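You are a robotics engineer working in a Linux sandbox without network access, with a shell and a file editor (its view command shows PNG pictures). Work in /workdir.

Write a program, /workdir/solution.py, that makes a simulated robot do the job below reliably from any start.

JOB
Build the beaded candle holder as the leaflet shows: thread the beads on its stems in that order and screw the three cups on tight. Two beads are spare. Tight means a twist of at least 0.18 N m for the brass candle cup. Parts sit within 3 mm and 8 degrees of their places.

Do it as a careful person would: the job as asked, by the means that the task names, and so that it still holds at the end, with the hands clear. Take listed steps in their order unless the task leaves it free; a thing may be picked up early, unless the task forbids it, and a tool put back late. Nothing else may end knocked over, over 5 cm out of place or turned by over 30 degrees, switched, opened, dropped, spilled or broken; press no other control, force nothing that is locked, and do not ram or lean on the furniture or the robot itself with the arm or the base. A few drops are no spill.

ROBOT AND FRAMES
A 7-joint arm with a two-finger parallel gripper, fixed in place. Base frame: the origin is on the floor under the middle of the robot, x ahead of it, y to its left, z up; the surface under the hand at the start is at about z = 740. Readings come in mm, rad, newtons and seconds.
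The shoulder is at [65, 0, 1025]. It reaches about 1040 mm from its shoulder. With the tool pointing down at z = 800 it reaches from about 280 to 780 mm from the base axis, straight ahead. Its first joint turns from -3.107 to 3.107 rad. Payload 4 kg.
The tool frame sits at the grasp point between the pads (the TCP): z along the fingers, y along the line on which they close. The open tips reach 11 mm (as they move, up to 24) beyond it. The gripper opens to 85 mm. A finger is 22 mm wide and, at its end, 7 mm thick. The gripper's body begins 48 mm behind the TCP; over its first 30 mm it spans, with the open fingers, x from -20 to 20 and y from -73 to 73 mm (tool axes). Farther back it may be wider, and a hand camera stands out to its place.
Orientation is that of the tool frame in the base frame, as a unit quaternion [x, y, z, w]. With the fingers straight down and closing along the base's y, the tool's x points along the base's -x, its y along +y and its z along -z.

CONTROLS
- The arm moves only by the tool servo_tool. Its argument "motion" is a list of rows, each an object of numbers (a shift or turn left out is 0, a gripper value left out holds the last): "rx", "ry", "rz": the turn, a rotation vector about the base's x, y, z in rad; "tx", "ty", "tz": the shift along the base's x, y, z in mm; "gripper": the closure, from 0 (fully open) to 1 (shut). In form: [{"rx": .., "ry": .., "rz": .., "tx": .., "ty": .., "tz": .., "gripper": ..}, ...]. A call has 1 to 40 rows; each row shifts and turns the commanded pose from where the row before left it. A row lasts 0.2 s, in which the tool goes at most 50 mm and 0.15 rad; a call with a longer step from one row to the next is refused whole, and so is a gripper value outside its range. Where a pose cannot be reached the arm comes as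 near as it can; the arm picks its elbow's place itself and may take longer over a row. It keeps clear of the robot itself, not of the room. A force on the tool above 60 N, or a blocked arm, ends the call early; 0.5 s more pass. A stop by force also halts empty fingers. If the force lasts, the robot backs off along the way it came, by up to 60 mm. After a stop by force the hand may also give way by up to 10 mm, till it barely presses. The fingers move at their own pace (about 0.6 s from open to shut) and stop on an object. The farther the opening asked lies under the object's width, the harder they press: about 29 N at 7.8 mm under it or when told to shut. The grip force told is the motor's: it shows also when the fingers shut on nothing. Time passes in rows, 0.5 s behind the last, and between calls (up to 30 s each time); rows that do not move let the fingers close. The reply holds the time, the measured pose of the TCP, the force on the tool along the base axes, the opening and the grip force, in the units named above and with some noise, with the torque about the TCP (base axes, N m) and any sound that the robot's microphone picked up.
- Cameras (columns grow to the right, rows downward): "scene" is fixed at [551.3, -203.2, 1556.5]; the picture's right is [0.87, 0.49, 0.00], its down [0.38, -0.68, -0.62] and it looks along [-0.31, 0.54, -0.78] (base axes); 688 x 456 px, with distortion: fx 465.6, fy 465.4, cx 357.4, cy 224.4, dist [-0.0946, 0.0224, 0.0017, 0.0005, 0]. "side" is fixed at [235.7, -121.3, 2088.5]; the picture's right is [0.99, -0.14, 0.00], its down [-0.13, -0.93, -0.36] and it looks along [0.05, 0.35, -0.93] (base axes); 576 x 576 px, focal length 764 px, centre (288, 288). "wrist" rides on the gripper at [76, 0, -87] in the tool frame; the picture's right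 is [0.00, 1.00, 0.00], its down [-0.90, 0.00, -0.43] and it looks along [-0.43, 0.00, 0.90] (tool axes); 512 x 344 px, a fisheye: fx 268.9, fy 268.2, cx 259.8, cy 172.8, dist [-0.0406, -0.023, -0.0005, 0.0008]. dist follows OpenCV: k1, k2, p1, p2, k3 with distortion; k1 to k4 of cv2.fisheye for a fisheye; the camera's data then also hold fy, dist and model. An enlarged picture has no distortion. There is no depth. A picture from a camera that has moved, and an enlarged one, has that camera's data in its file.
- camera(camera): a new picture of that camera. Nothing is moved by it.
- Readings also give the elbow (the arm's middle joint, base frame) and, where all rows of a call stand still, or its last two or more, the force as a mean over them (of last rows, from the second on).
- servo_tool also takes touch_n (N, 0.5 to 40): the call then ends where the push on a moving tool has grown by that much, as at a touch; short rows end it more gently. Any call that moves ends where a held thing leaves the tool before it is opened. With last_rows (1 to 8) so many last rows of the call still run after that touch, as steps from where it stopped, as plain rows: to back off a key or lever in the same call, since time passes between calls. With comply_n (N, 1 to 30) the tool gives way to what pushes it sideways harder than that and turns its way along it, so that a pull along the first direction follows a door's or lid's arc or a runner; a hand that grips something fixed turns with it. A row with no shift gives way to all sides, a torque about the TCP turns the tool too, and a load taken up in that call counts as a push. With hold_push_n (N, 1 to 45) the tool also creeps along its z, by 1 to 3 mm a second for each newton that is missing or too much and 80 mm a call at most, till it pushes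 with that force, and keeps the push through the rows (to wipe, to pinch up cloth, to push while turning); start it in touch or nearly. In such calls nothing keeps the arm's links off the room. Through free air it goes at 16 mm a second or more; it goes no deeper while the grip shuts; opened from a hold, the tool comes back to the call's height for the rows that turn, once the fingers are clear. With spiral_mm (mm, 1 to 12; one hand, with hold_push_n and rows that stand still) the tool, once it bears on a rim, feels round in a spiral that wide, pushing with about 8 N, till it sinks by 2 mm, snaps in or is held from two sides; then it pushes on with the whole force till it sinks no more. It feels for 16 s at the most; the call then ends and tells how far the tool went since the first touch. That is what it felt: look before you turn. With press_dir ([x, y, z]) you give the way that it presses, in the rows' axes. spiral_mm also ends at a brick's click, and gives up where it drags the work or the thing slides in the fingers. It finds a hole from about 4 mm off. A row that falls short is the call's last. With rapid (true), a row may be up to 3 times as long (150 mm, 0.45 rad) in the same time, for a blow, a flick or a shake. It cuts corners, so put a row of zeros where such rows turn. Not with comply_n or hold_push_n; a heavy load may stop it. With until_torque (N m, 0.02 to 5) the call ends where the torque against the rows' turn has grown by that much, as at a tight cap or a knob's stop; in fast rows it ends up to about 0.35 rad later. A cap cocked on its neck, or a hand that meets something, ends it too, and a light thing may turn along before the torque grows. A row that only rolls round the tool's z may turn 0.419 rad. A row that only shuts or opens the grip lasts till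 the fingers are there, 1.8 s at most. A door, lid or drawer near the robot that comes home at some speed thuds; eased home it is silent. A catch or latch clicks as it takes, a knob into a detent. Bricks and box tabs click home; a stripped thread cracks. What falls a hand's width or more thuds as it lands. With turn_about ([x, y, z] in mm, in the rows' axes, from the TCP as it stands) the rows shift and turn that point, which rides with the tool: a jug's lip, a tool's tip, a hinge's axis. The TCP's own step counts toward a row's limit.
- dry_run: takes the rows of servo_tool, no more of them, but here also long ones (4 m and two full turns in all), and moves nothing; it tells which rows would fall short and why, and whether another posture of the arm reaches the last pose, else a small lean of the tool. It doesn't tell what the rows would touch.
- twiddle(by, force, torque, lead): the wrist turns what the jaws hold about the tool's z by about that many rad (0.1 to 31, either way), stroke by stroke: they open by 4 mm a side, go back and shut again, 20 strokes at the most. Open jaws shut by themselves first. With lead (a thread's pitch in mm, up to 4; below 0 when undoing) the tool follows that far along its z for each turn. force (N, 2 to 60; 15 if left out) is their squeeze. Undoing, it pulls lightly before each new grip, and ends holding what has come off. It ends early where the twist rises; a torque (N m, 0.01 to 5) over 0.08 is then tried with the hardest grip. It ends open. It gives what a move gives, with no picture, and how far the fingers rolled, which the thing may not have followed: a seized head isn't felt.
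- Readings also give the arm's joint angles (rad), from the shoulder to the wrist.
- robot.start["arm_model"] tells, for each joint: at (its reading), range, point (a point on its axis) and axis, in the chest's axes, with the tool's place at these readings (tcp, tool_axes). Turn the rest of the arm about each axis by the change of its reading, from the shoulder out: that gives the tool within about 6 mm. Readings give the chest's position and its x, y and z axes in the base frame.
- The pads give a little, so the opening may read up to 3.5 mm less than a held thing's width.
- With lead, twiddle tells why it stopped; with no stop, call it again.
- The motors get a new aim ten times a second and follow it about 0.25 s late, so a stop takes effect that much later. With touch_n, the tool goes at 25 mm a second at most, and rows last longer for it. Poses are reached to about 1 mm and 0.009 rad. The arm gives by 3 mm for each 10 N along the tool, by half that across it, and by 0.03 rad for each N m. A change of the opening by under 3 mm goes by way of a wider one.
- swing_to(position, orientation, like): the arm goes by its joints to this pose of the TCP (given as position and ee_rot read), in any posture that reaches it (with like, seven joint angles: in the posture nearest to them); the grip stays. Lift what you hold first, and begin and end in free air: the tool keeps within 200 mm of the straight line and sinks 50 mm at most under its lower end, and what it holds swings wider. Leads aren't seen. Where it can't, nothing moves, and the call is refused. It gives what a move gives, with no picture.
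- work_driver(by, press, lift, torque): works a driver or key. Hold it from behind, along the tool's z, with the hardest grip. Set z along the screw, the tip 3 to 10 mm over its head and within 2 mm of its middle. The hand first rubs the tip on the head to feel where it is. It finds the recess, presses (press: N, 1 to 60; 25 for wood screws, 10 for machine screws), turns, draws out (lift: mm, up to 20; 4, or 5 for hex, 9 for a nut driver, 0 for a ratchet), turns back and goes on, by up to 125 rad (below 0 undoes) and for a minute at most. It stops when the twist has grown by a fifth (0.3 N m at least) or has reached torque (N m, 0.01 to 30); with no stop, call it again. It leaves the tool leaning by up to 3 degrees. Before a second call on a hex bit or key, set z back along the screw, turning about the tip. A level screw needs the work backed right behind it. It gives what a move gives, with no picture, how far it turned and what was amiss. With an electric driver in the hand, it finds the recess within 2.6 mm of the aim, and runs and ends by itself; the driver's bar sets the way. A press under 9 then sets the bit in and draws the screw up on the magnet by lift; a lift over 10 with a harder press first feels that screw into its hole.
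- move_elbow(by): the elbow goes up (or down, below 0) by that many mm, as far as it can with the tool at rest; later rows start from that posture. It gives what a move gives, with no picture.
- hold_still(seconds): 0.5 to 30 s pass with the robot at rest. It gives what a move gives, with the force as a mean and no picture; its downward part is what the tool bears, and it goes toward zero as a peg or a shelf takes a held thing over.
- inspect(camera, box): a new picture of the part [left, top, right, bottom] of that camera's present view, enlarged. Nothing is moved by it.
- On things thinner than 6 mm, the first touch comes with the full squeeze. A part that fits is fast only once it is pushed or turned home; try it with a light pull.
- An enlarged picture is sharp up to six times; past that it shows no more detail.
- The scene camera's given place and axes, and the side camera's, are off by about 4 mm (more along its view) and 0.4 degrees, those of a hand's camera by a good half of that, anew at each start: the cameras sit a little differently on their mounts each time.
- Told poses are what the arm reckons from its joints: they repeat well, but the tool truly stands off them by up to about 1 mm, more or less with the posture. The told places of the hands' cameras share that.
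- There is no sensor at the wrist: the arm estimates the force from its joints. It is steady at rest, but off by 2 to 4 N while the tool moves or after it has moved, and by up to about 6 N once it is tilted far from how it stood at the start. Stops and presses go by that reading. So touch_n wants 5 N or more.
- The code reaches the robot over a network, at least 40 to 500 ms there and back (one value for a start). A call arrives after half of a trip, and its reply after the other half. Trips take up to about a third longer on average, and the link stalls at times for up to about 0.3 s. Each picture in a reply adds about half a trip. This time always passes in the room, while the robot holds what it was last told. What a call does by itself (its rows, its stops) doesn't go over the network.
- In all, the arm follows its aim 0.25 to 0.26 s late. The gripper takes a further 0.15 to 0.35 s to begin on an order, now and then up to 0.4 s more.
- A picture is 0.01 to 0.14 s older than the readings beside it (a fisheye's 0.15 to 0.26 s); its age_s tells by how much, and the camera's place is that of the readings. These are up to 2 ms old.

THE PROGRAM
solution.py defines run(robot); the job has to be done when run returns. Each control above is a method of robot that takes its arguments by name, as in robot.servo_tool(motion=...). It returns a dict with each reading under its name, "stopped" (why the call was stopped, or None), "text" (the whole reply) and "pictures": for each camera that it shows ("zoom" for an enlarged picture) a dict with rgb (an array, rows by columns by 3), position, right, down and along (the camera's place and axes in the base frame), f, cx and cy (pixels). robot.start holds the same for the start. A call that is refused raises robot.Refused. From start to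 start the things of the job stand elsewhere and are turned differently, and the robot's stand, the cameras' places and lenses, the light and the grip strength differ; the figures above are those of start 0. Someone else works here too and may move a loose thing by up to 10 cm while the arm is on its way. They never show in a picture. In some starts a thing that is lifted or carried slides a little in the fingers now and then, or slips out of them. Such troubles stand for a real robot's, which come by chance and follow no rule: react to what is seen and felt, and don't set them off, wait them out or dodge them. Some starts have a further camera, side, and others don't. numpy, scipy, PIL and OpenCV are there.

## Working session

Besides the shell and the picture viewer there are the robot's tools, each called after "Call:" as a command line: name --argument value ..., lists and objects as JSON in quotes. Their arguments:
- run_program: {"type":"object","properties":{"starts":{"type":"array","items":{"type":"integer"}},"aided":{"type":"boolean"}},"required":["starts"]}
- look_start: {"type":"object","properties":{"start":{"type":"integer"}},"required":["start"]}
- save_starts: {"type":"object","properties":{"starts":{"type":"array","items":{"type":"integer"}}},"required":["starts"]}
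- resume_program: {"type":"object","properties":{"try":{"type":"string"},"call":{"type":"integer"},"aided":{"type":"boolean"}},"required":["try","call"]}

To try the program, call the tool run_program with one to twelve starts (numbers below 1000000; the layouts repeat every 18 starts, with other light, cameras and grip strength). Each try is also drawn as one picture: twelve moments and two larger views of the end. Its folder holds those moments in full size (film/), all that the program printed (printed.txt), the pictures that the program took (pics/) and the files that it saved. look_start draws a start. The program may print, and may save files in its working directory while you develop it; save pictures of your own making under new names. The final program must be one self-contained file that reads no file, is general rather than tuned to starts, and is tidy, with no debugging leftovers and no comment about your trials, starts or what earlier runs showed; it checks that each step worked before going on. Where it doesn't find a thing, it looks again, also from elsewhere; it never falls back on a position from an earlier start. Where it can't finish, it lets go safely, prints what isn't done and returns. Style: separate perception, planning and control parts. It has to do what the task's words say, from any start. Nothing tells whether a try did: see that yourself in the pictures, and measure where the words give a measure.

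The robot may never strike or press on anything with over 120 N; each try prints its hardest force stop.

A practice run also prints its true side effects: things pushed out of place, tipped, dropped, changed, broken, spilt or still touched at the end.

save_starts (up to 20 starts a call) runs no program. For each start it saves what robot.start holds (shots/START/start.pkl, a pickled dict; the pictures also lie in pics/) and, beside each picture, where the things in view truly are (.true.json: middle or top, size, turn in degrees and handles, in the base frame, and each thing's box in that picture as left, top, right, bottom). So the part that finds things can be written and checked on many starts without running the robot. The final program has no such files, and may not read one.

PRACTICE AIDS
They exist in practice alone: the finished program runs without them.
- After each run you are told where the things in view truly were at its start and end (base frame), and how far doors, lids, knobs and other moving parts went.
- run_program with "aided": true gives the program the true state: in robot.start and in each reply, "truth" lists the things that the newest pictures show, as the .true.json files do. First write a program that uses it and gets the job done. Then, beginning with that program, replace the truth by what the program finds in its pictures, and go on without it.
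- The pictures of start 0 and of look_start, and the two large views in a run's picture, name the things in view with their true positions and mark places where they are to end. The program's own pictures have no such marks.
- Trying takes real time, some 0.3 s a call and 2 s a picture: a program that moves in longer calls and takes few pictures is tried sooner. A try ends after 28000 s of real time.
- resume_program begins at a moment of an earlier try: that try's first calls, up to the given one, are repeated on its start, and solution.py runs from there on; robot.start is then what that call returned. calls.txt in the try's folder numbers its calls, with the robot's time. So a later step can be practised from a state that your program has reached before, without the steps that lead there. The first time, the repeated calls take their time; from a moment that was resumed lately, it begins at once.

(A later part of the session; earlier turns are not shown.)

Call:
run_program --starts '[128,129,130,131,132,133,134,135,136,144]'

```text
start 128: the program ran to its end; ended at 1229 s after 594 calls; force stops 0; side effects: none; picture: runs/057_start128/film.png
truly, at the start (base frame, mm): orange bicone bead middle [676.0, 90.0, 751.0], turned -148.0 degrees; white disc bead middle [459.0, 177.0, 745.0], turned 18.0 degrees; blue round bead middle [649.0, 421.0, 751.0], turned -137.0 degrees; teal wheel bead middle [449.0, 640.0, 748.0], turned 12.0 degrees; red barrel bead middle [592.0, -41.0, 759.0], turned 10.0 degrees; black drum bead middle [481.0, 504.0, 755.0], turned -168.0 degrees; white disc bead middle [707.0, -167.0, 745.0], turned -128.0 degrees; red barrel bead middle [492.0, 552.0, 759.0], turned 61.0 degrees; teal wheel bead middle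 [379.0, 57.0, 748.0], turned -93.0 degrees; orange bicone bead middle [431.0, 486.0, 756.0], turned 122.0 degrees; blue round bead middle [378.0, 316.0, 751.0], turned 114.0 degrees; orange bicone bead middle [608.0, 24.0, 756.0], turned 134.0 degrees; white disc bead middle [510.0, 28.0, 749.0], turned -160.0 degrees; blue round bead middle [439.0, 115.0, 751.0], turned 120.0 degrees; teal wheel bead middle [483.0, -233.0, 748.0], turned -26.0 degrees; red barrel bead middle [456.0, 274.0, 754.0], turned 157.0 degrees
truly, at the end (base frame, mm): orange bicone bead middle [569.0, 285.0, 781.0], turned -174.0 degrees; white disc bead middle [569.0, 200.0, 795.0], turned -9.0 degrees; blue round bead middle [569.0, 200.0, 878.0], turned 146.0 degrees; teal wheel bead middle [569.0, 115.0, 834.0], turned -48.0 degrees; red barrel bead middle [569.0, 200.0, 814.0], turned 11.0 degrees; black drum bead middle [569.0, 200.0, 780.0], turned 146.0 degrees; white disc bead middle [569.0, 285.0, 798.0], turned -114.0 degrees; red barrel bead middle [570.0, 285.0, 856.0], turned 13.0 degrees; teal wheel bead middle [569.0, 200.0, 836.0], turned -104.0 degrees; orange bicone bead middle [569.0, 115.0, 781.0], turned 83.0 degrees; blue round bead middle [569.0, 284.0, 814.0], turned 70.0 degrees; orange bicone bead middle [569.0, 200.0, 855.0], turned 134.0 degrees; white disc bead middle [569.0, 115.0, 798.0], turned -78.0 degrees; blue round bead middle [569.0, 115.0, 814.0], turned 102.0 degrees; teal wheel bead middle [569.0, 285.0, 834.0], turned 3.0 degrees; red barrel bead middle [569.0, 115.0, 856.0], turned 110.0 degrees
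The left cup is tightened to 0.62 N m.
The right cup is tightened to 0.46 N m.
Looking again: the stem's tip is not clearly seen.
The middle cup is tightened to 0.58 N m.
The candle holder is built and its cups are tight.

start 129: the program ran to its end; ended at 1220 s after 590 calls; force stops 0; side effects: none; picture: runs/057_start129/film.png
truly, at the start (base frame, mm): orange bicone bead middle [480.0, 211.0, 751.0], turned 18.0 degrees; white disc bead middle [682.0, 388.0, 745.0], turned -64.0 degrees; blue round bead middle [378.0, 663.0, 751.0], turned 83.0 degrees; teal wheel bead middle [425.0, 436.0, 748.0], turned 171.0 degrees; red barrel bead middle [656.0, 266.0, 754.0], turned -45.0 degrees; black drum bead middle [361.0, 375.0, 750.0], turned 69.0 degrees; white disc bead middle [368.0, 101.0, 745.0], turned -43.0 degrees; red barrel bead middle [494.0, 499.0, 754.0], turned 121.0 degrees; teal wheel bead middle [747.0, -16.0, 748.0], turned 135.0 degrees; orange bicone bead middle [388.0, 268.0, 751.0], turned -3.0 degrees; blue round bead middle [662.0, 689.0, 751.0], turned 26.0 degrees; orange bicone bead middle [648.0, 213.0, 751.0], turned -74.0 degrees; white disc bead middle [523.0, -22.0, 750.0], turned 76.0 degrees; blue round bead middle [661.0, 68.0, 751.0], turned 132.0 degrees; teal wheel bead middle [524.0, 155.0, 753.0], turned -24.0 degrees; red barrel bead middle [477.0, 99.0, 759.0], turned -76.0 degrees
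truly, at the end (base frame, mm): orange bicone bead middle [569.0, 265.0, 781.0], turned -56.0 degrees; white disc bead middle [569.0, 265.0, 798.0], turned -99.0 degrees; blue round bead middle [570.0, 435.0, 814.0], turned 21.0 degrees; teal wheel bead middle [569.0, 350.0, 836.0], turned 122.0 degrees; red barrel bead middle [570.0, 435.0, 856.0], turned -78.0 degrees; black drum bead middle [569.0, 350.0, 780.0], turned 26.0 degrees; white disc bead middle [569.0, 350.0, 795.0], turned -55.0 degrees; red barrel bead middle [569.0, 265.0, 856.0], turned 103.0 degrees; teal wheel bead middle [570.0, 435.0, 834.0], turned 133.0 degrees; orange bicone bead middle [570.0, 435.0, 781.0], turned -56.0 degrees; blue round bead middle [569.0, 350.0, 878.0], turned -21.0 degrees; orange bicone bead middle [569.0, 350.0, 855.0], turned -33.0 degrees; white disc bead middle [570.0, 435.0, 798.0], turned 79.0 degrees; blue round bead middle [569.0, 265.0, 814.0], turned 88.0 degrees; teal wheel bead middle [569.0, 265.0, 834.0], turned -40.0 degrees; red barrel bead middle [569.0, 350.0, 814.0], turned -95.0 degrees
The left cup is tightened to 0.64 N m.
The right cup is tightened to 0.46 N m.
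The middle cup is tightened to 0.71 N m.
The candle holder is built and its cups are tight.

start 130: the program ran to its end; ended at 1316 s after 586 calls; force stops 0; side effects: none; picture: runs/057_start130/film.png
truly, at the start (base frame, mm): orange bicone bead middle [502.0, 585.0, 751.0], turned 84.0 degrees; white disc bead middle [177.0, 796.0, 750.0], turned -116.0 degrees; blue round bead middle [57.0, 696.0, 751.0], turned -7.0 degrees; teal wheel bead middle [227.0, 654.0, 751.0], turned -32.0 degrees; red barrel bead middle [378.0, 344.0, 754.0], turned 104.0 degrees; black drum bead middle [104.0, 663.0, 750.0], turned -45.0 degrees; white disc bead middle [418.0, 390.0, 745.0], turned -17.0 degrees; red barrel bead middle [173.0, 711.0, 759.0], turned 122.0 degrees; teal wheel bead middle [761.0, 228.0, 748.0], turned -171.0 degrees; orange bicone bead middle [565.0, 501.0, 751.0], turned 150.0 degrees; blue round bead middle [454.0, 613.0, 751.0], turned 154.0 degrees; orange bicone bead middle [631.0, 449.0, 751.0], turned 52.0 degrees; white disc bead middle [649.0, 380.0, 745.0], turned -47.0 degrees; blue round bead middle [564.0, 225.0, 756.0], turned -104.0 degrees; teal wheel bead middle [719.0, 146.0, 748.0], turned -56.0 degrees; red barrel bead middle [769.0, 306.0, 754.0], turned 142.0 degrees
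truly, at the end (base frame, mm): orange bicone bead middle [438.0, 509.0, 855.0], turned 68.0 degrees; white disc bead middle [439.0, 509.0, 795.0], turned -146.0 degrees; blue round bead middle [379.0, 569.0, 814.0], turned -58.0 degrees; teal wheel bead middle [379.0, 570.0, 834.0], turned -134.0 degrees; red barrel bead middle [438.0, 509.0, 814.0], turned 96.0 degrees; black drum bead middle [439.0, 509.0, 780.0], turned -90.0 degrees; white disc bead middle [499.0, 449.0, 798.0], turned -58.0 degrees; red barrel bead middle [378.0, 569.0, 856.0], turned 91.0 degrees; teal wheel bead middle [438.0, 509.0, 836.0], turned -146.0 degrees; orange bicone bead middle [379.0, 570.0, 781.0], turned 139.0 degrees; blue round bead middle [438.0, 510.0, 878.0], turned 122.0 degrees; orange bicone bead middle [499.0, 449.0, 781.0], turned 62.0 degrees; white disc bead middle [378.0, 570.0, 798.0], turned -36.0 degrees; blue round bead middle [498.0, 449.0, 814.0], turned -89.0 degrees; teal wheel bead middle [498.0, 449.0, 834.0], turned -29.0 degrees; red barrel bead middle [498.0, 449.0, 856.0], turned 155.0 degrees
Looking again: the white part is no longer where it was.
The left cup is tightened to 0.47 N m.
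The right cup is tightened to 0.54 N m.
The middle cup is tightened to 0.57 N m.
The candle holder is built and its cups are tight.

start 131: the program ran to its end; ended at 402 s after 249 calls; force stops 0; side effects: none; picture: runs/057_start131/film.png
truly, at the start (base frame, mm): orange bicone bead middle [622.0, 393.0, 751.0], turned 11.0 degrees; white disc bead middle [187.0, 756.0, 745.0], turned -29.0 degrees; blue round bead middle [290.0, 372.0, 751.0], turned -147.0 degrees; teal wheel bead middle [175.0, 565.0, 753.0], turned -159.0 degrees; red barrel bead middle [372.0, 145.0, 754.0], turned 155.0 degrees; black drum bead middle [50.0, 454.0, 750.0], turned -151.0 degrees; white disc bead middle [511.0, 247.0, 750.0], turned -55.0 degrees; red barrel bead middle [23.0, 531.0, 751.0], turned 124.0 degrees; teal wheel bead middle [726.0, 300.0, 748.0], turned -104.0 degrees; orange bicone bead middle [-5.0, 644.0, 751.0], turned -4.0 degrees; blue round bead middle [105.0, 629.0, 756.0], turned 81.0 degrees; orange bicone bead middle [666.0, 104.0, 751.0], turned 13.0 degrees; white disc bead middle [489.0, 69.0, 748.0], turned -59.0 degrees; blue round bead middle [517.0, 399.0, 751.0], turned -49.0 degrees; teal wheel bead middle [629.0, 291.0, 748.0], turned 55.0 degrees; red barrel bead middle [327.0, 182.0, 754.0], turned 174.0 degrees
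truly, at the end (base frame, mm): orange bicone bead middle [622.0, 393.0, 751.0], turned 11.0 degrees; white disc bead middle [183.0, 846.0, 745.0], turned -8.0 degrees; blue round bead middle [290.0, 372.0, 751.0], turned -147.0 degrees; teal wheel bead middle [175.0, 565.0, 753.0], turned -159.0 degrees; red barrel bead middle [372.0, 145.0, 754.0], turned 155.0 degrees; black drum bead middle [368.0, 438.0, 780.0], turned 131.0 degrees; white disc bead middle [308.0, 499.0, 798.0], turned -35.0 degrees; red barrel bead middle [23.0, 531.0, 751.0], turned 124.0 degrees; teal wheel bead middle [726.0, 300.0, 748.0], turned -104.0 degrees; orange bicone bead middle [428.0, 378.0, 781.0], turned -54.0 degrees; blue round bead middle [105.0, 629.0, 756.0], turned 81.0 degrees; orange bicone bead middle [308.0, 498.0, 781.0], turned 39.0 degrees; white disc bead middle [428.0, 378.0, 798.0], turned -33.0 degrees; blue round bead middle [517.0, 399.0, 751.0], turned -49.0 degrees; teal wheel bead middle [629.0, 291.0, 748.0], turned 55.0 degrees; red barrel bead middle [327.0, 182.0, 754.0], turned 174.0 degrees
Looking again: the fingers missed the white part.
Looking again: the white part is not clearly seen.
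Looking again: the white part is no longer where it was.
Cannot go on: no white part is in sight and within reach.
Not done: the left stem lacks: blue, teal, red, cup; the middle stem lacks: white, red, teal, orange, blue, cup; the right stem lacks: blue, teal, red, cup.

start 132: the program ran to its end; ended at 1293 s after 589 calls; force stops 0; side effects: none; picture: runs/057_start132/film.png
truly, at the start (base frame, mm): orange bicone bead middle [671.0, 149.0, 751.0], turned -18.0 degrees; white disc bead middle [471.0, 222.0, 745.0], turned -120.0 degrees; blue round bead middle [479.0, 149.0, 751.0], turned 79.0 degrees; teal wheel bead middle [380.0, 282.0, 748.0], turned 16.0 degrees; red barrel bead middle [365.0, 58.0, 754.0], turned 56.0 degrees; black drum bead middle [476.0, 617.0, 750.0], turned 148.0 degrees; white disc bead middle [416.0, -128.0, 749.0], turned -15.0 degrees; red barrel bead middle [415.0, 603.0, 754.0], turned 46.0 degrees; teal wheel bead middle [472.0, -107.0, 753.0], turned 79.0 degrees; orange bicone bead middle [584.0, 426.0, 756.0], turned -109.0 degrees; blue round bead middle [675.0, 599.0, 751.0], turned -102.0 degrees; orange bicone bead middle [371.0, -230.0, 751.0], turned 55.0 degrees; white disc bead middle [652.0, 42.0, 745.0], turned -35.0 degrees; blue round bead middle [425.0, 40.0, 751.0], turned 40.0 degrees; teal wheel bead middle [719.0, -143.0, 748.0], turned 101.0 degrees; red barrel bead middle [548.0, -273.0, 754.0], turned -91.0 degrees
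truly, at the end (base frame, mm): orange bicone bead middle [571.0, 149.0, 855.0], turned -33.0 degrees; white disc bead middle [570.0, 150.0, 795.0], turned -91.0 degrees; blue round bead middle [570.0, 64.0, 814.0], turned 32.0 degrees; teal wheel bead middle [571.0, 150.0, 836.0], turned 33.0 degrees; red barrel bead middle [570.0, 65.0, 856.0], turned 38.0 degrees; black drum bead middle [571.0, 150.0, 780.0], turned 83.0 degrees; white disc bead middle [571.0, 234.0, 798.0], turned -110.0 degrees; red barrel bead middle [571.0, 150.0, 814.0], turned -9.0 degrees; teal wheel bead middle [571.0, 235.0, 834.0], turned 94.0 degrees; orange bicone bead middle [571.0, 235.0, 781.0], turned -149.0 degrees; blue round bead middle [570.0, 150.0, 878.0], turned -164.0 degrees; orange bicone bead middle [571.0, 64.0, 781.0], turned 74.0 degrees; white disc bead middle [570.0, 64.0, 798.0], turned -33.0 degrees; blue round bead middle [571.0, 234.0, 814.0], turned 33.0 degrees; teal wheel bead middle [570.0, 65.0, 834.0], turned 117.0 degrees; red barrel bead middle [571.0, 235.0, 856.0], turned -61.0 degrees
Looking again: the white part is no longer where it was.
The left cup is tightened to 0.55 N m.
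The right cup is tightened to 0.34 N m.
The middle cup is tightened to 0.29 N m.
The candle holder is built and its cups are tight.

start 133: the program ran to its end; ended at 1411 s after 593 calls; force stops 0; side effects: none; picture: runs/057_start133/film.png
truly, at the start (base frame, mm): orange bicone bead middle [554.0, 500.0, 751.0], turned 56.0 degrees; white disc bead middle [448.0, 634.0, 745.0], turned -120.0 degrees; blue round bead middle [48.0, 649.0, 751.0], turned -43.0 degrees; teal wheel bead middle [11.0, 777.0, 748.0], turned 100.0 degrees; red barrel bead middle [388.0, 414.0, 754.0], turned 10.0 degrees; black drum bead middle [88.0, 574.0, 750.0], turned -114.0 degrees; white disc bead middle [530.0, 138.0, 745.0], turned 49.0 degrees; red barrel bead middle [78.0, 722.0, 759.0], turned -131.0 degrees; teal wheel bead middle [348.0, 347.0, 748.0], turned -36.0 degrees; orange bicone bead middle [104.0, 779.0, 756.0], turned 4.0 degrees; blue round bead middle [254.0, 577.0, 751.0], turned 172.0 degrees; orange bicone bead middle [786.0, 326.0, 751.0], turned 61.0 degrees; white disc bead middle [478.0, 374.0, 750.0], turned -133.0 degrees; blue round bead middle [693.0, 402.0, 751.0], turned -7.0 degrees; teal wheel bead middle [603.0, 202.0, 751.0], turned 125.0 degrees; red barrel bead middle [318.0, 386.0, 754.0], turned 147.0 degrees
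truly, at the end (base frame, mm): orange bicone bead middle [344.0, 605.0, 781.0], turned 55.0 degrees; white disc bead middle [404.0, 545.0, 795.0], turned -136.0 degrees; blue round bead middle [343.0, 605.0, 814.0], turned -88.0 degrees; teal wheel bead middle [403.0, 545.0, 836.0], turned 58.0 degrees; red barrel bead middle [463.0, 484.0, 856.0], turned -7.0 degrees; black drum bead middle [403.0, 545.0, 780.0], turned -160.0 degrees; white disc bead middle [343.0, 605.0, 798.0], turned 78.0 degrees; red barrel bead middle [403.0, 545.0, 814.0], turned -169.0 degrees; teal wheel bead middle [463.0, 484.0, 834.0], turned -81.0 degrees; orange bicone bead middle [463.0, 485.0, 781.0], turned -18.0 degrees; blue round bead middle [463.0, 484.0, 814.0], turned 146.0 degrees; orange bicone bead middle [403.0, 545.0, 855.0], turned 76.0 degrees; white disc bead middle [463.0, 485.0, 798.0], turned 139.0 degrees; blue round bead middle [403.0, 544.0, 878.0], turned 7.0 degrees; teal wheel bead middle [343.0, 604.0, 834.0], turned -173.0 degrees; red barrel bead middle [344.0, 605.0, 856.0], turned 129.0 degrees
The left cup is tightened to 0.56 N m.
The right cup is tightened to 0.49 N m.
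The middle cup is tightened to 0.48 N m.
The candle holder is built and its cups are tight.

start 134: the program ran to its end; ended at 1250 s after 583 calls; force stops 0; side effects: none; picture: runs/057_start134/film.png
truly, at the start (base frame, mm): orange bicone bead middle [472.0, 281.0, 756.0], turned 162.0 degrees; white disc bead middle [312.0, 394.0, 745.0], turned -15.0 degrees; blue round bead middle [227.0, 509.0, 751.0], turned 2.0 degrees; teal wheel bead middle [-33.0, 763.0, 748.0], turned 83.0 degrees; red barrel bead middle [410.0, 203.0, 754.0], turned 178.0 degrees; black drum bead middle [273.0, 760.0, 750.0], turned -36.0 degrees; white disc bead middle [725.0, 420.0, 745.0], turned 151.0 degrees; red barrel bead middle [256.0, 458.0, 754.0], turned 16.0 degrees; teal wheel bead middle [390.0, 340.0, 748.0], turned 115.0 degrees; orange bicone bead middle [224.0, 791.0, 751.0], turned -113.0 degrees; blue round bead middle [142.0, 474.0, 751.0], turned 38.0 degrees; orange bicone bead middle [503.0, 211.0, 756.0], turned 23.0 degrees; white disc bead middle [690.0, 182.0, 745.0], turned -128.0 degrees; blue round bead middle [281.0, 311.0, 751.0], turned 42.0 degrees; teal wheel bead middle [585.0, 457.0, 748.0], turned -37.0 degrees; red barrel bead middle [627.0, 254.0, 759.0], turned -62.0 degrees
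truly, at the end (base frame, mm): orange bicone bead middle [308.0, 569.0, 781.0], turned 170.0 degrees; white disc bead middle [427.0, 449.0, 798.0], turned -40.0 degrees; blue round bead middle [307.0, 570.0, 814.0], turned -36.0 degrees; teal wheel bead middle [368.0, 509.0, 836.0], turned 33.0 degrees; red barrel bead middle [368.0, 510.0, 814.0], turned -173.0 degrees; black drum bead middle [367.0, 510.0, 780.0], turned -63.0 degrees; white disc bead middle [367.0, 510.0, 795.0], turned 176.0 degrees; red barrel bead middle [428.0, 449.0, 856.0], turned 14.0 degrees; teal wheel bead middle [428.0, 449.0, 834.0], turned 115.0 degrees; orange bicone bead middle [368.0, 509.0, 855.0], turned -147.0 degrees; blue round bead middle [428.0, 449.0, 814.0], turned -15.0 degrees; orange bicone bead middle [428.0, 449.0, 781.0], turned 27.0 degrees; white disc bead middle [308.0, 569.0, 798.0], turned -105.0 degrees; blue round bead middle [367.0, 509.0, 878.0], turned 27.0 degrees; teal wheel bead middle [308.0, 569.0, 834.0], turned -38.0 degrees; red barrel bead middle [308.0, 569.0, 856.0], turned -50.0 degrees
The left cup is tightened to 0.46 N m.
The right cup is tightened to 0.38 N m.
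The middle cup is tightened to 0.50 N m.
The candle holder is built and its cups are tight.

start 135: the program ran to its end; ended at 1326 s after 585 calls; force stops 0; side effects: none; picture: runs/057_start135/film.png
truly, at the start (base frame, mm): orange bicone bead middle [331.0, 250.0, 751.0], turned -38.0 degrees; white disc bead middle [329.0, 696.0, 745.0], turned -84.0 degrees; blue round bead middle [180.0, 476.0, 751.0], turned -135.0 degrees; teal wheel bead middle [109.0, 480.0, 748.0], turned 137.0 degrees; red barrel bead middle [236.0, 533.0, 754.0], turned 54.0 degrees; black drum bead middle [4.0, 601.0, 750.0], turned -160.0 degrees; white disc bead middle [561.0, 228.0, 750.0], turned 82.0 degrees; red barrel bead middle [288.0, 449.0, 754.0], turned 140.0 degrees; teal wheel bead middle [467.0, 530.0, 748.0], turned 74.0 degrees; orange bicone bead middle [151.0, 675.0, 756.0], turned -42.0 degrees; blue round bead middle [-33.0, 650.0, 751.0], turned -83.0 degrees; orange bicone bead middle [680.0, 166.0, 751.0], turned -165.0 degrees; white disc bead middle [432.0, 167.0, 745.0], turned -135.0 degrees; blue round bead middle [366.0, 386.0, 751.0], turned 76.0 degrees; teal wheel bead middle [710.0, 211.0, 748.0], turned -158.0 degrees; red barrel bead middle [555.0, 438.0, 759.0], turned -84.0 degrees
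truly, at the end (base frame, mm): orange bicone bead middle [429.0, 449.0, 781.0], turned -30.0 degrees; white disc bead middle [368.0, 509.0, 795.0], turned -113.0 degrees; blue round bead middle [308.0, 569.0, 814.0], turned -171.0 degrees; teal wheel bead middle [368.0, 509.0, 836.0], turned 77.0 degrees; red barrel bead middle [428.0, 449.0, 856.0], turned 23.0 degrees; black drum bead middle [368.0, 509.0, 780.0], turned 145.0 degrees; white disc bead middle [307.0, 569.0, 798.0], turned 99.0 degrees; red barrel bead middle [308.0, 569.0, 856.0], turned 95.0 degrees; teal wheel bead middle [428.0, 449.0, 834.0], turned 74.0 degrees; orange bicone bead middle [368.0, 509.0, 855.0], turned -86.0 degrees; blue round bead middle [428.0, 449.0, 814.0], turned -150.0 degrees; orange bicone bead middle [308.0, 569.0, 781.0], turned -136.0 degrees; white disc bead middle [428.0, 449.0, 798.0], turned -129.0 degrees; blue round bead middle [368.0, 509.0, 878.0], turned 120.0 degrees; teal wheel bead middle [308.0, 569.0, 834.0], turned -128.0 degrees; red barrel bead middle [368.0, 509.0, 814.0], turned -79.0 degrees
The left cup is tightened to 0.69 N m.
The right cup is tightened to 0.47 N m.
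The middle cup is tightened to 0.43 N m.
The candle holder is built and its cups are tight.

start 136: the program ran to its end; ended at 1278 s after 593 calls; force stops 0; side effects: none; picture: runs/057_start136/film.png
truly, at the start (base frame, mm): orange bicone bead middle [597.0, 132.0, 751.0], turned 125.0 degrees; white disc bead middle [93.0, 763.0, 749.0], turned -120.0 degrees; blue round bead middle [359.0, 682.0, 751.0], turned 102.0 degrees; teal wheel bead middle [277.0, 687.0, 753.0], turned 43.0 degrees; red barrel bead middle [326.0, 263.0, 754.0], turned -81.0 degrees; black drum bead middle [-41.0, 652.0, 750.0], turned -74.0 degrees; white disc bead middle [734.0, 259.0, 745.0], turned -97.0 degrees; red barrel bead middle [319.0, 434.0, 754.0], turned -97.0 degrees; teal wheel bead middle [497.0, 153.0, 750.0], turned -180.0 degrees; orange bicone bead middle [178.0, 396.0, 751.0], turned 113.0 degrees; blue round bead middle [225.0, 439.0, 751.0], turned -36.0 degrees; orange bicone bead middle [383.0, 356.0, 751.0], turned 137.0 degrees; white disc bead middle [370.0, 231.0, 745.0], turned 148.0 degrees; blue round bead middle [539.0, 519.0, 751.0], turned 110.0 degrees; teal wheel bead middle [422.0, 598.0, 748.0], turned -20.0 degrees; red barrel bead middle [665.0, 366.0, 754.0], turned -123.0 degrees
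truly, at the end (base frame, mm): orange bicone bead middle [307.0, 570.0, 781.0], turned 150.0 degrees; white disc bead middle [367.0, 509.0, 795.0], turned 161.0 degrees; blue round bead middle [428.0, 449.0, 814.0], turned 98.0 degrees; teal wheel bead middle [427.0, 449.0, 834.0], turned 11.0 degrees; red barrel bead middle [367.0, 509.0, 814.0], turned -76.0 degrees; black drum bead middle [368.0, 509.0, 780.0], turned -133.0 degrees; white disc bead middle [307.0, 570.0, 798.0], turned -56.0 degrees; red barrel bead middle [428.0, 449.0, 856.0], turned -68.0 degrees; teal wheel bead middle [308.0, 569.0, 834.0], turned 165.0 degrees; orange bicone bead middle [428.0, 449.0, 781.0], turned 71.0 degrees; blue round bead middle [307.0, 570.0, 814.0], turned -103.0 degrees; orange bicone bead middle [367.0, 509.0, 855.0], turned 122.0 degrees; white disc bead middle [428.0, 449.0, 798.0], turned -168.0 degrees; blue round bead middle [367.0, 509.0, 878.0], turned 108.0 degrees; teal wheel bead middle [368.0, 509.0, 836.0], turned -35.0 degrees; red barrel bead middle [307.0, 569.0, 856.0], turned -109.0 degrees
Looking again: the orange part is no longer where it was.
Looking again: the orange part is no longer where it was.
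The left cup is tightened to 0.59 N m.
The right cup is tightened to 0.50 N m.
The middle cup is tightened to 0.47 N m.
The candle holder is built and its cups are tight.

start 144: the program ran to its end; ended at 1348 s after 587 calls; force stops 0; side effects: none; picture: runs/057_start144/film.png
truly, at the start (base frame, mm): orange bicone bead middle [281.0, 344.0, 751.0], turned 22.0 degrees; white disc bead middle [232.0, 678.0, 750.0], turned 116.0 degrees; blue round bead middle [125.0, 379.0, 751.0], turned 150.0 degrees; teal wheel bead middle [-65.0, 660.0, 748.0], turned -27.0 degrees; red barrel bead middle [287.0, 253.0, 754.0], turned -98.0 degrees; black drum bead middle [54.0, 724.0, 755.0], turned 71.0 degrees; white disc bead middle [623.0, 233.0, 745.0], turned 174.0 degrees; red barrel bead middle [138.0, 439.0, 754.0], turned 135.0 degrees; teal wheel bead middle [576.0, 138.0, 748.0], turned 131.0 degrees; orange bicone bead middle [198.0, 396.0, 751.0], turned 176.0 degrees; blue round bead middle [179.0, 700.0, 756.0], turned -155.0 degrees; orange bicone bead middle [468.0, 473.0, 751.0], turned -136.0 degrees; white disc bead middle [386.0, 144.0, 745.0], turned -176.0 degrees; blue round bead middle [448.0, 254.0, 756.0], turned -29.0 degrees; teal wheel bead middle [470.0, 105.0, 748.0], turned -137.0 degrees; red barrel bead middle [246.0, 453.0, 754.0], turned -145.0 degrees
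truly, at the end (base frame, mm): orange bicone bead middle [238.0, 570.0, 781.0], turned 16.0 degrees; white disc bead middle [298.0, 509.0, 795.0], turned 57.0 degrees; blue round bead middle [358.0, 449.0, 814.0], turned 124.0 degrees; teal wheel bead middle [298.0, 509.0, 836.0], turned -86.0 degrees; red barrel bead middle [238.0, 570.0, 856.0], turned -101.0 degrees; black drum bead middle [297.0, 510.0, 780.0], turned 30.0 degrees; white disc bead middle [238.0, 570.0, 798.0], turned -155.0 degrees; red barrel bead middle [298.0, 509.0, 814.0], turned 100.0 degrees; teal wheel bead middle [238.0, 570.0, 834.0], turned 160.0 degrees; orange bicone bead middle [298.0, 509.0, 855.0], turned 101.0 degrees; blue round bead middle [298.0, 509.0, 878.0], turned 174.0 degrees; orange bicone bead middle [357.0, 449.0, 781.0], turned -138.0 degrees; white disc bead middle [357.0, 449.0, 798.0], turned -166.0 degrees; blue round bead middle [238.0, 569.0, 814.0], turned -12.0 degrees; teal wheel bead middle [358.0, 449.0, 834.0], turned -107.0 degrees; red barrel bead middle [357.0, 449.0, 856.0], turned -103.0 degrees
Looking again: the orange part is no longer where it was.
The left cup is tightened to 0.40 N m.
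The right cup is tightened to 0.46 N m.
The middle cup is tightened to 0.46 N m.
The candle holder is built and its cups are tight.
```

```bash
cd /workdir; ls runs/057_start131; cat runs/057_start131/printed.txt | head -60; tail -40 runs/057_start131/calls.txt; ls runs/057_start131/pics | tail -60; cmp solution.py final_v3.py
```

```text
calls.txt
film
film.png
pics
printed.txt
solution.py
Looking again: the fingers missed the white part.
Looking again: the white part is not clearly seen.
Looking again: the white part is no longer where it was.
Cannot go on: no white part is in sight and within reach.
Not done: the left stem lacks: blue, teal, red, cup; the middle stem lacks: white, red, teal, orange, blue, cup; the right stem lacks: blue, teal, red, cup.
210 339.4 s camera
211 342.0 s servo_tool
212 342.1 s camera
213 344.8 s servo_tool
214 344.9 s camera
215 347.6 s servo_tool
216 347.7 s camera
217 351.1 s servo_tool
218 351.2 s camera
219 353.9 s servo_tool
220 354.0 s camera
221 359.4 s servo_tool
222 359.5 s camera
223 362.4 s servo_tool
224 362.5 s camera
225 367.6 s servo_tool
226 367.7 s camera
227 370.6 s servo_tool
228 370.8 s camera
229 373.7 s servo_tool
230 373.9 s camera
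231 376.8 s servo_tool
232 376.9 s camera
233 379.9 s servo_tool
234 380.1 s camera
235 383.1 s servo_tool
236 383.2 s camera
237 386.2 s servo_tool
238 386.3 s camera
239 389.3 s servo_tool
240 389.4 s camera
241 392.4 s servo_tool
242 392.5 s camera
243 394.8 s servo_tool
244 394.9 s camera
245 397.1 s servo_tool
246 397.2 s camera
247 399.5 s servo_tool
248 399.6 s camera
249 402.0 s servo_tool
223_wrist.json
223_wrist.png
225_wrist.json
225_wrist.png
227_wrist.json
227_wrist.png
229_wrist.json
229_wrist.png
232_wrist.json
232_wrist.png
234_wrist.json
234_wrist.png
236_wrist.json
236_wrist.png
238_wrist.json
238_wrist.png
240_wrist.json
240_wrist.png
242_wrist.json
242_wrist.png
245_wrist.json
245_wrist.png
247_wrist.json
247_wrist.png
249_wrist.json
249_wrist.png
251_wrist.json
251_wrist.png
253_wrist.json
253_wrist.png
255_wrist.json
255_wrist.png
258_wrist.json
258_wrist.png
260_wrist.json
260_wrist.png
262_wrist.json
262_wrist.png
264_wrist.json
264_wrist.png
266_wrist.json
266_wrist.png
268_wrist.json
268_wrist.png
271_wrist.json
271_wrist.png
273_wrist.json
273_wrist.png
275_wrist.json
275_wrist.png
277_wrist.json
277_wrist.png
279_wrist.json
279_wrist.png
281_wrist.json
281_wrist.png
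283_wrist.json
283_wrist.png
285_wrist.json
285_wrist.png
```

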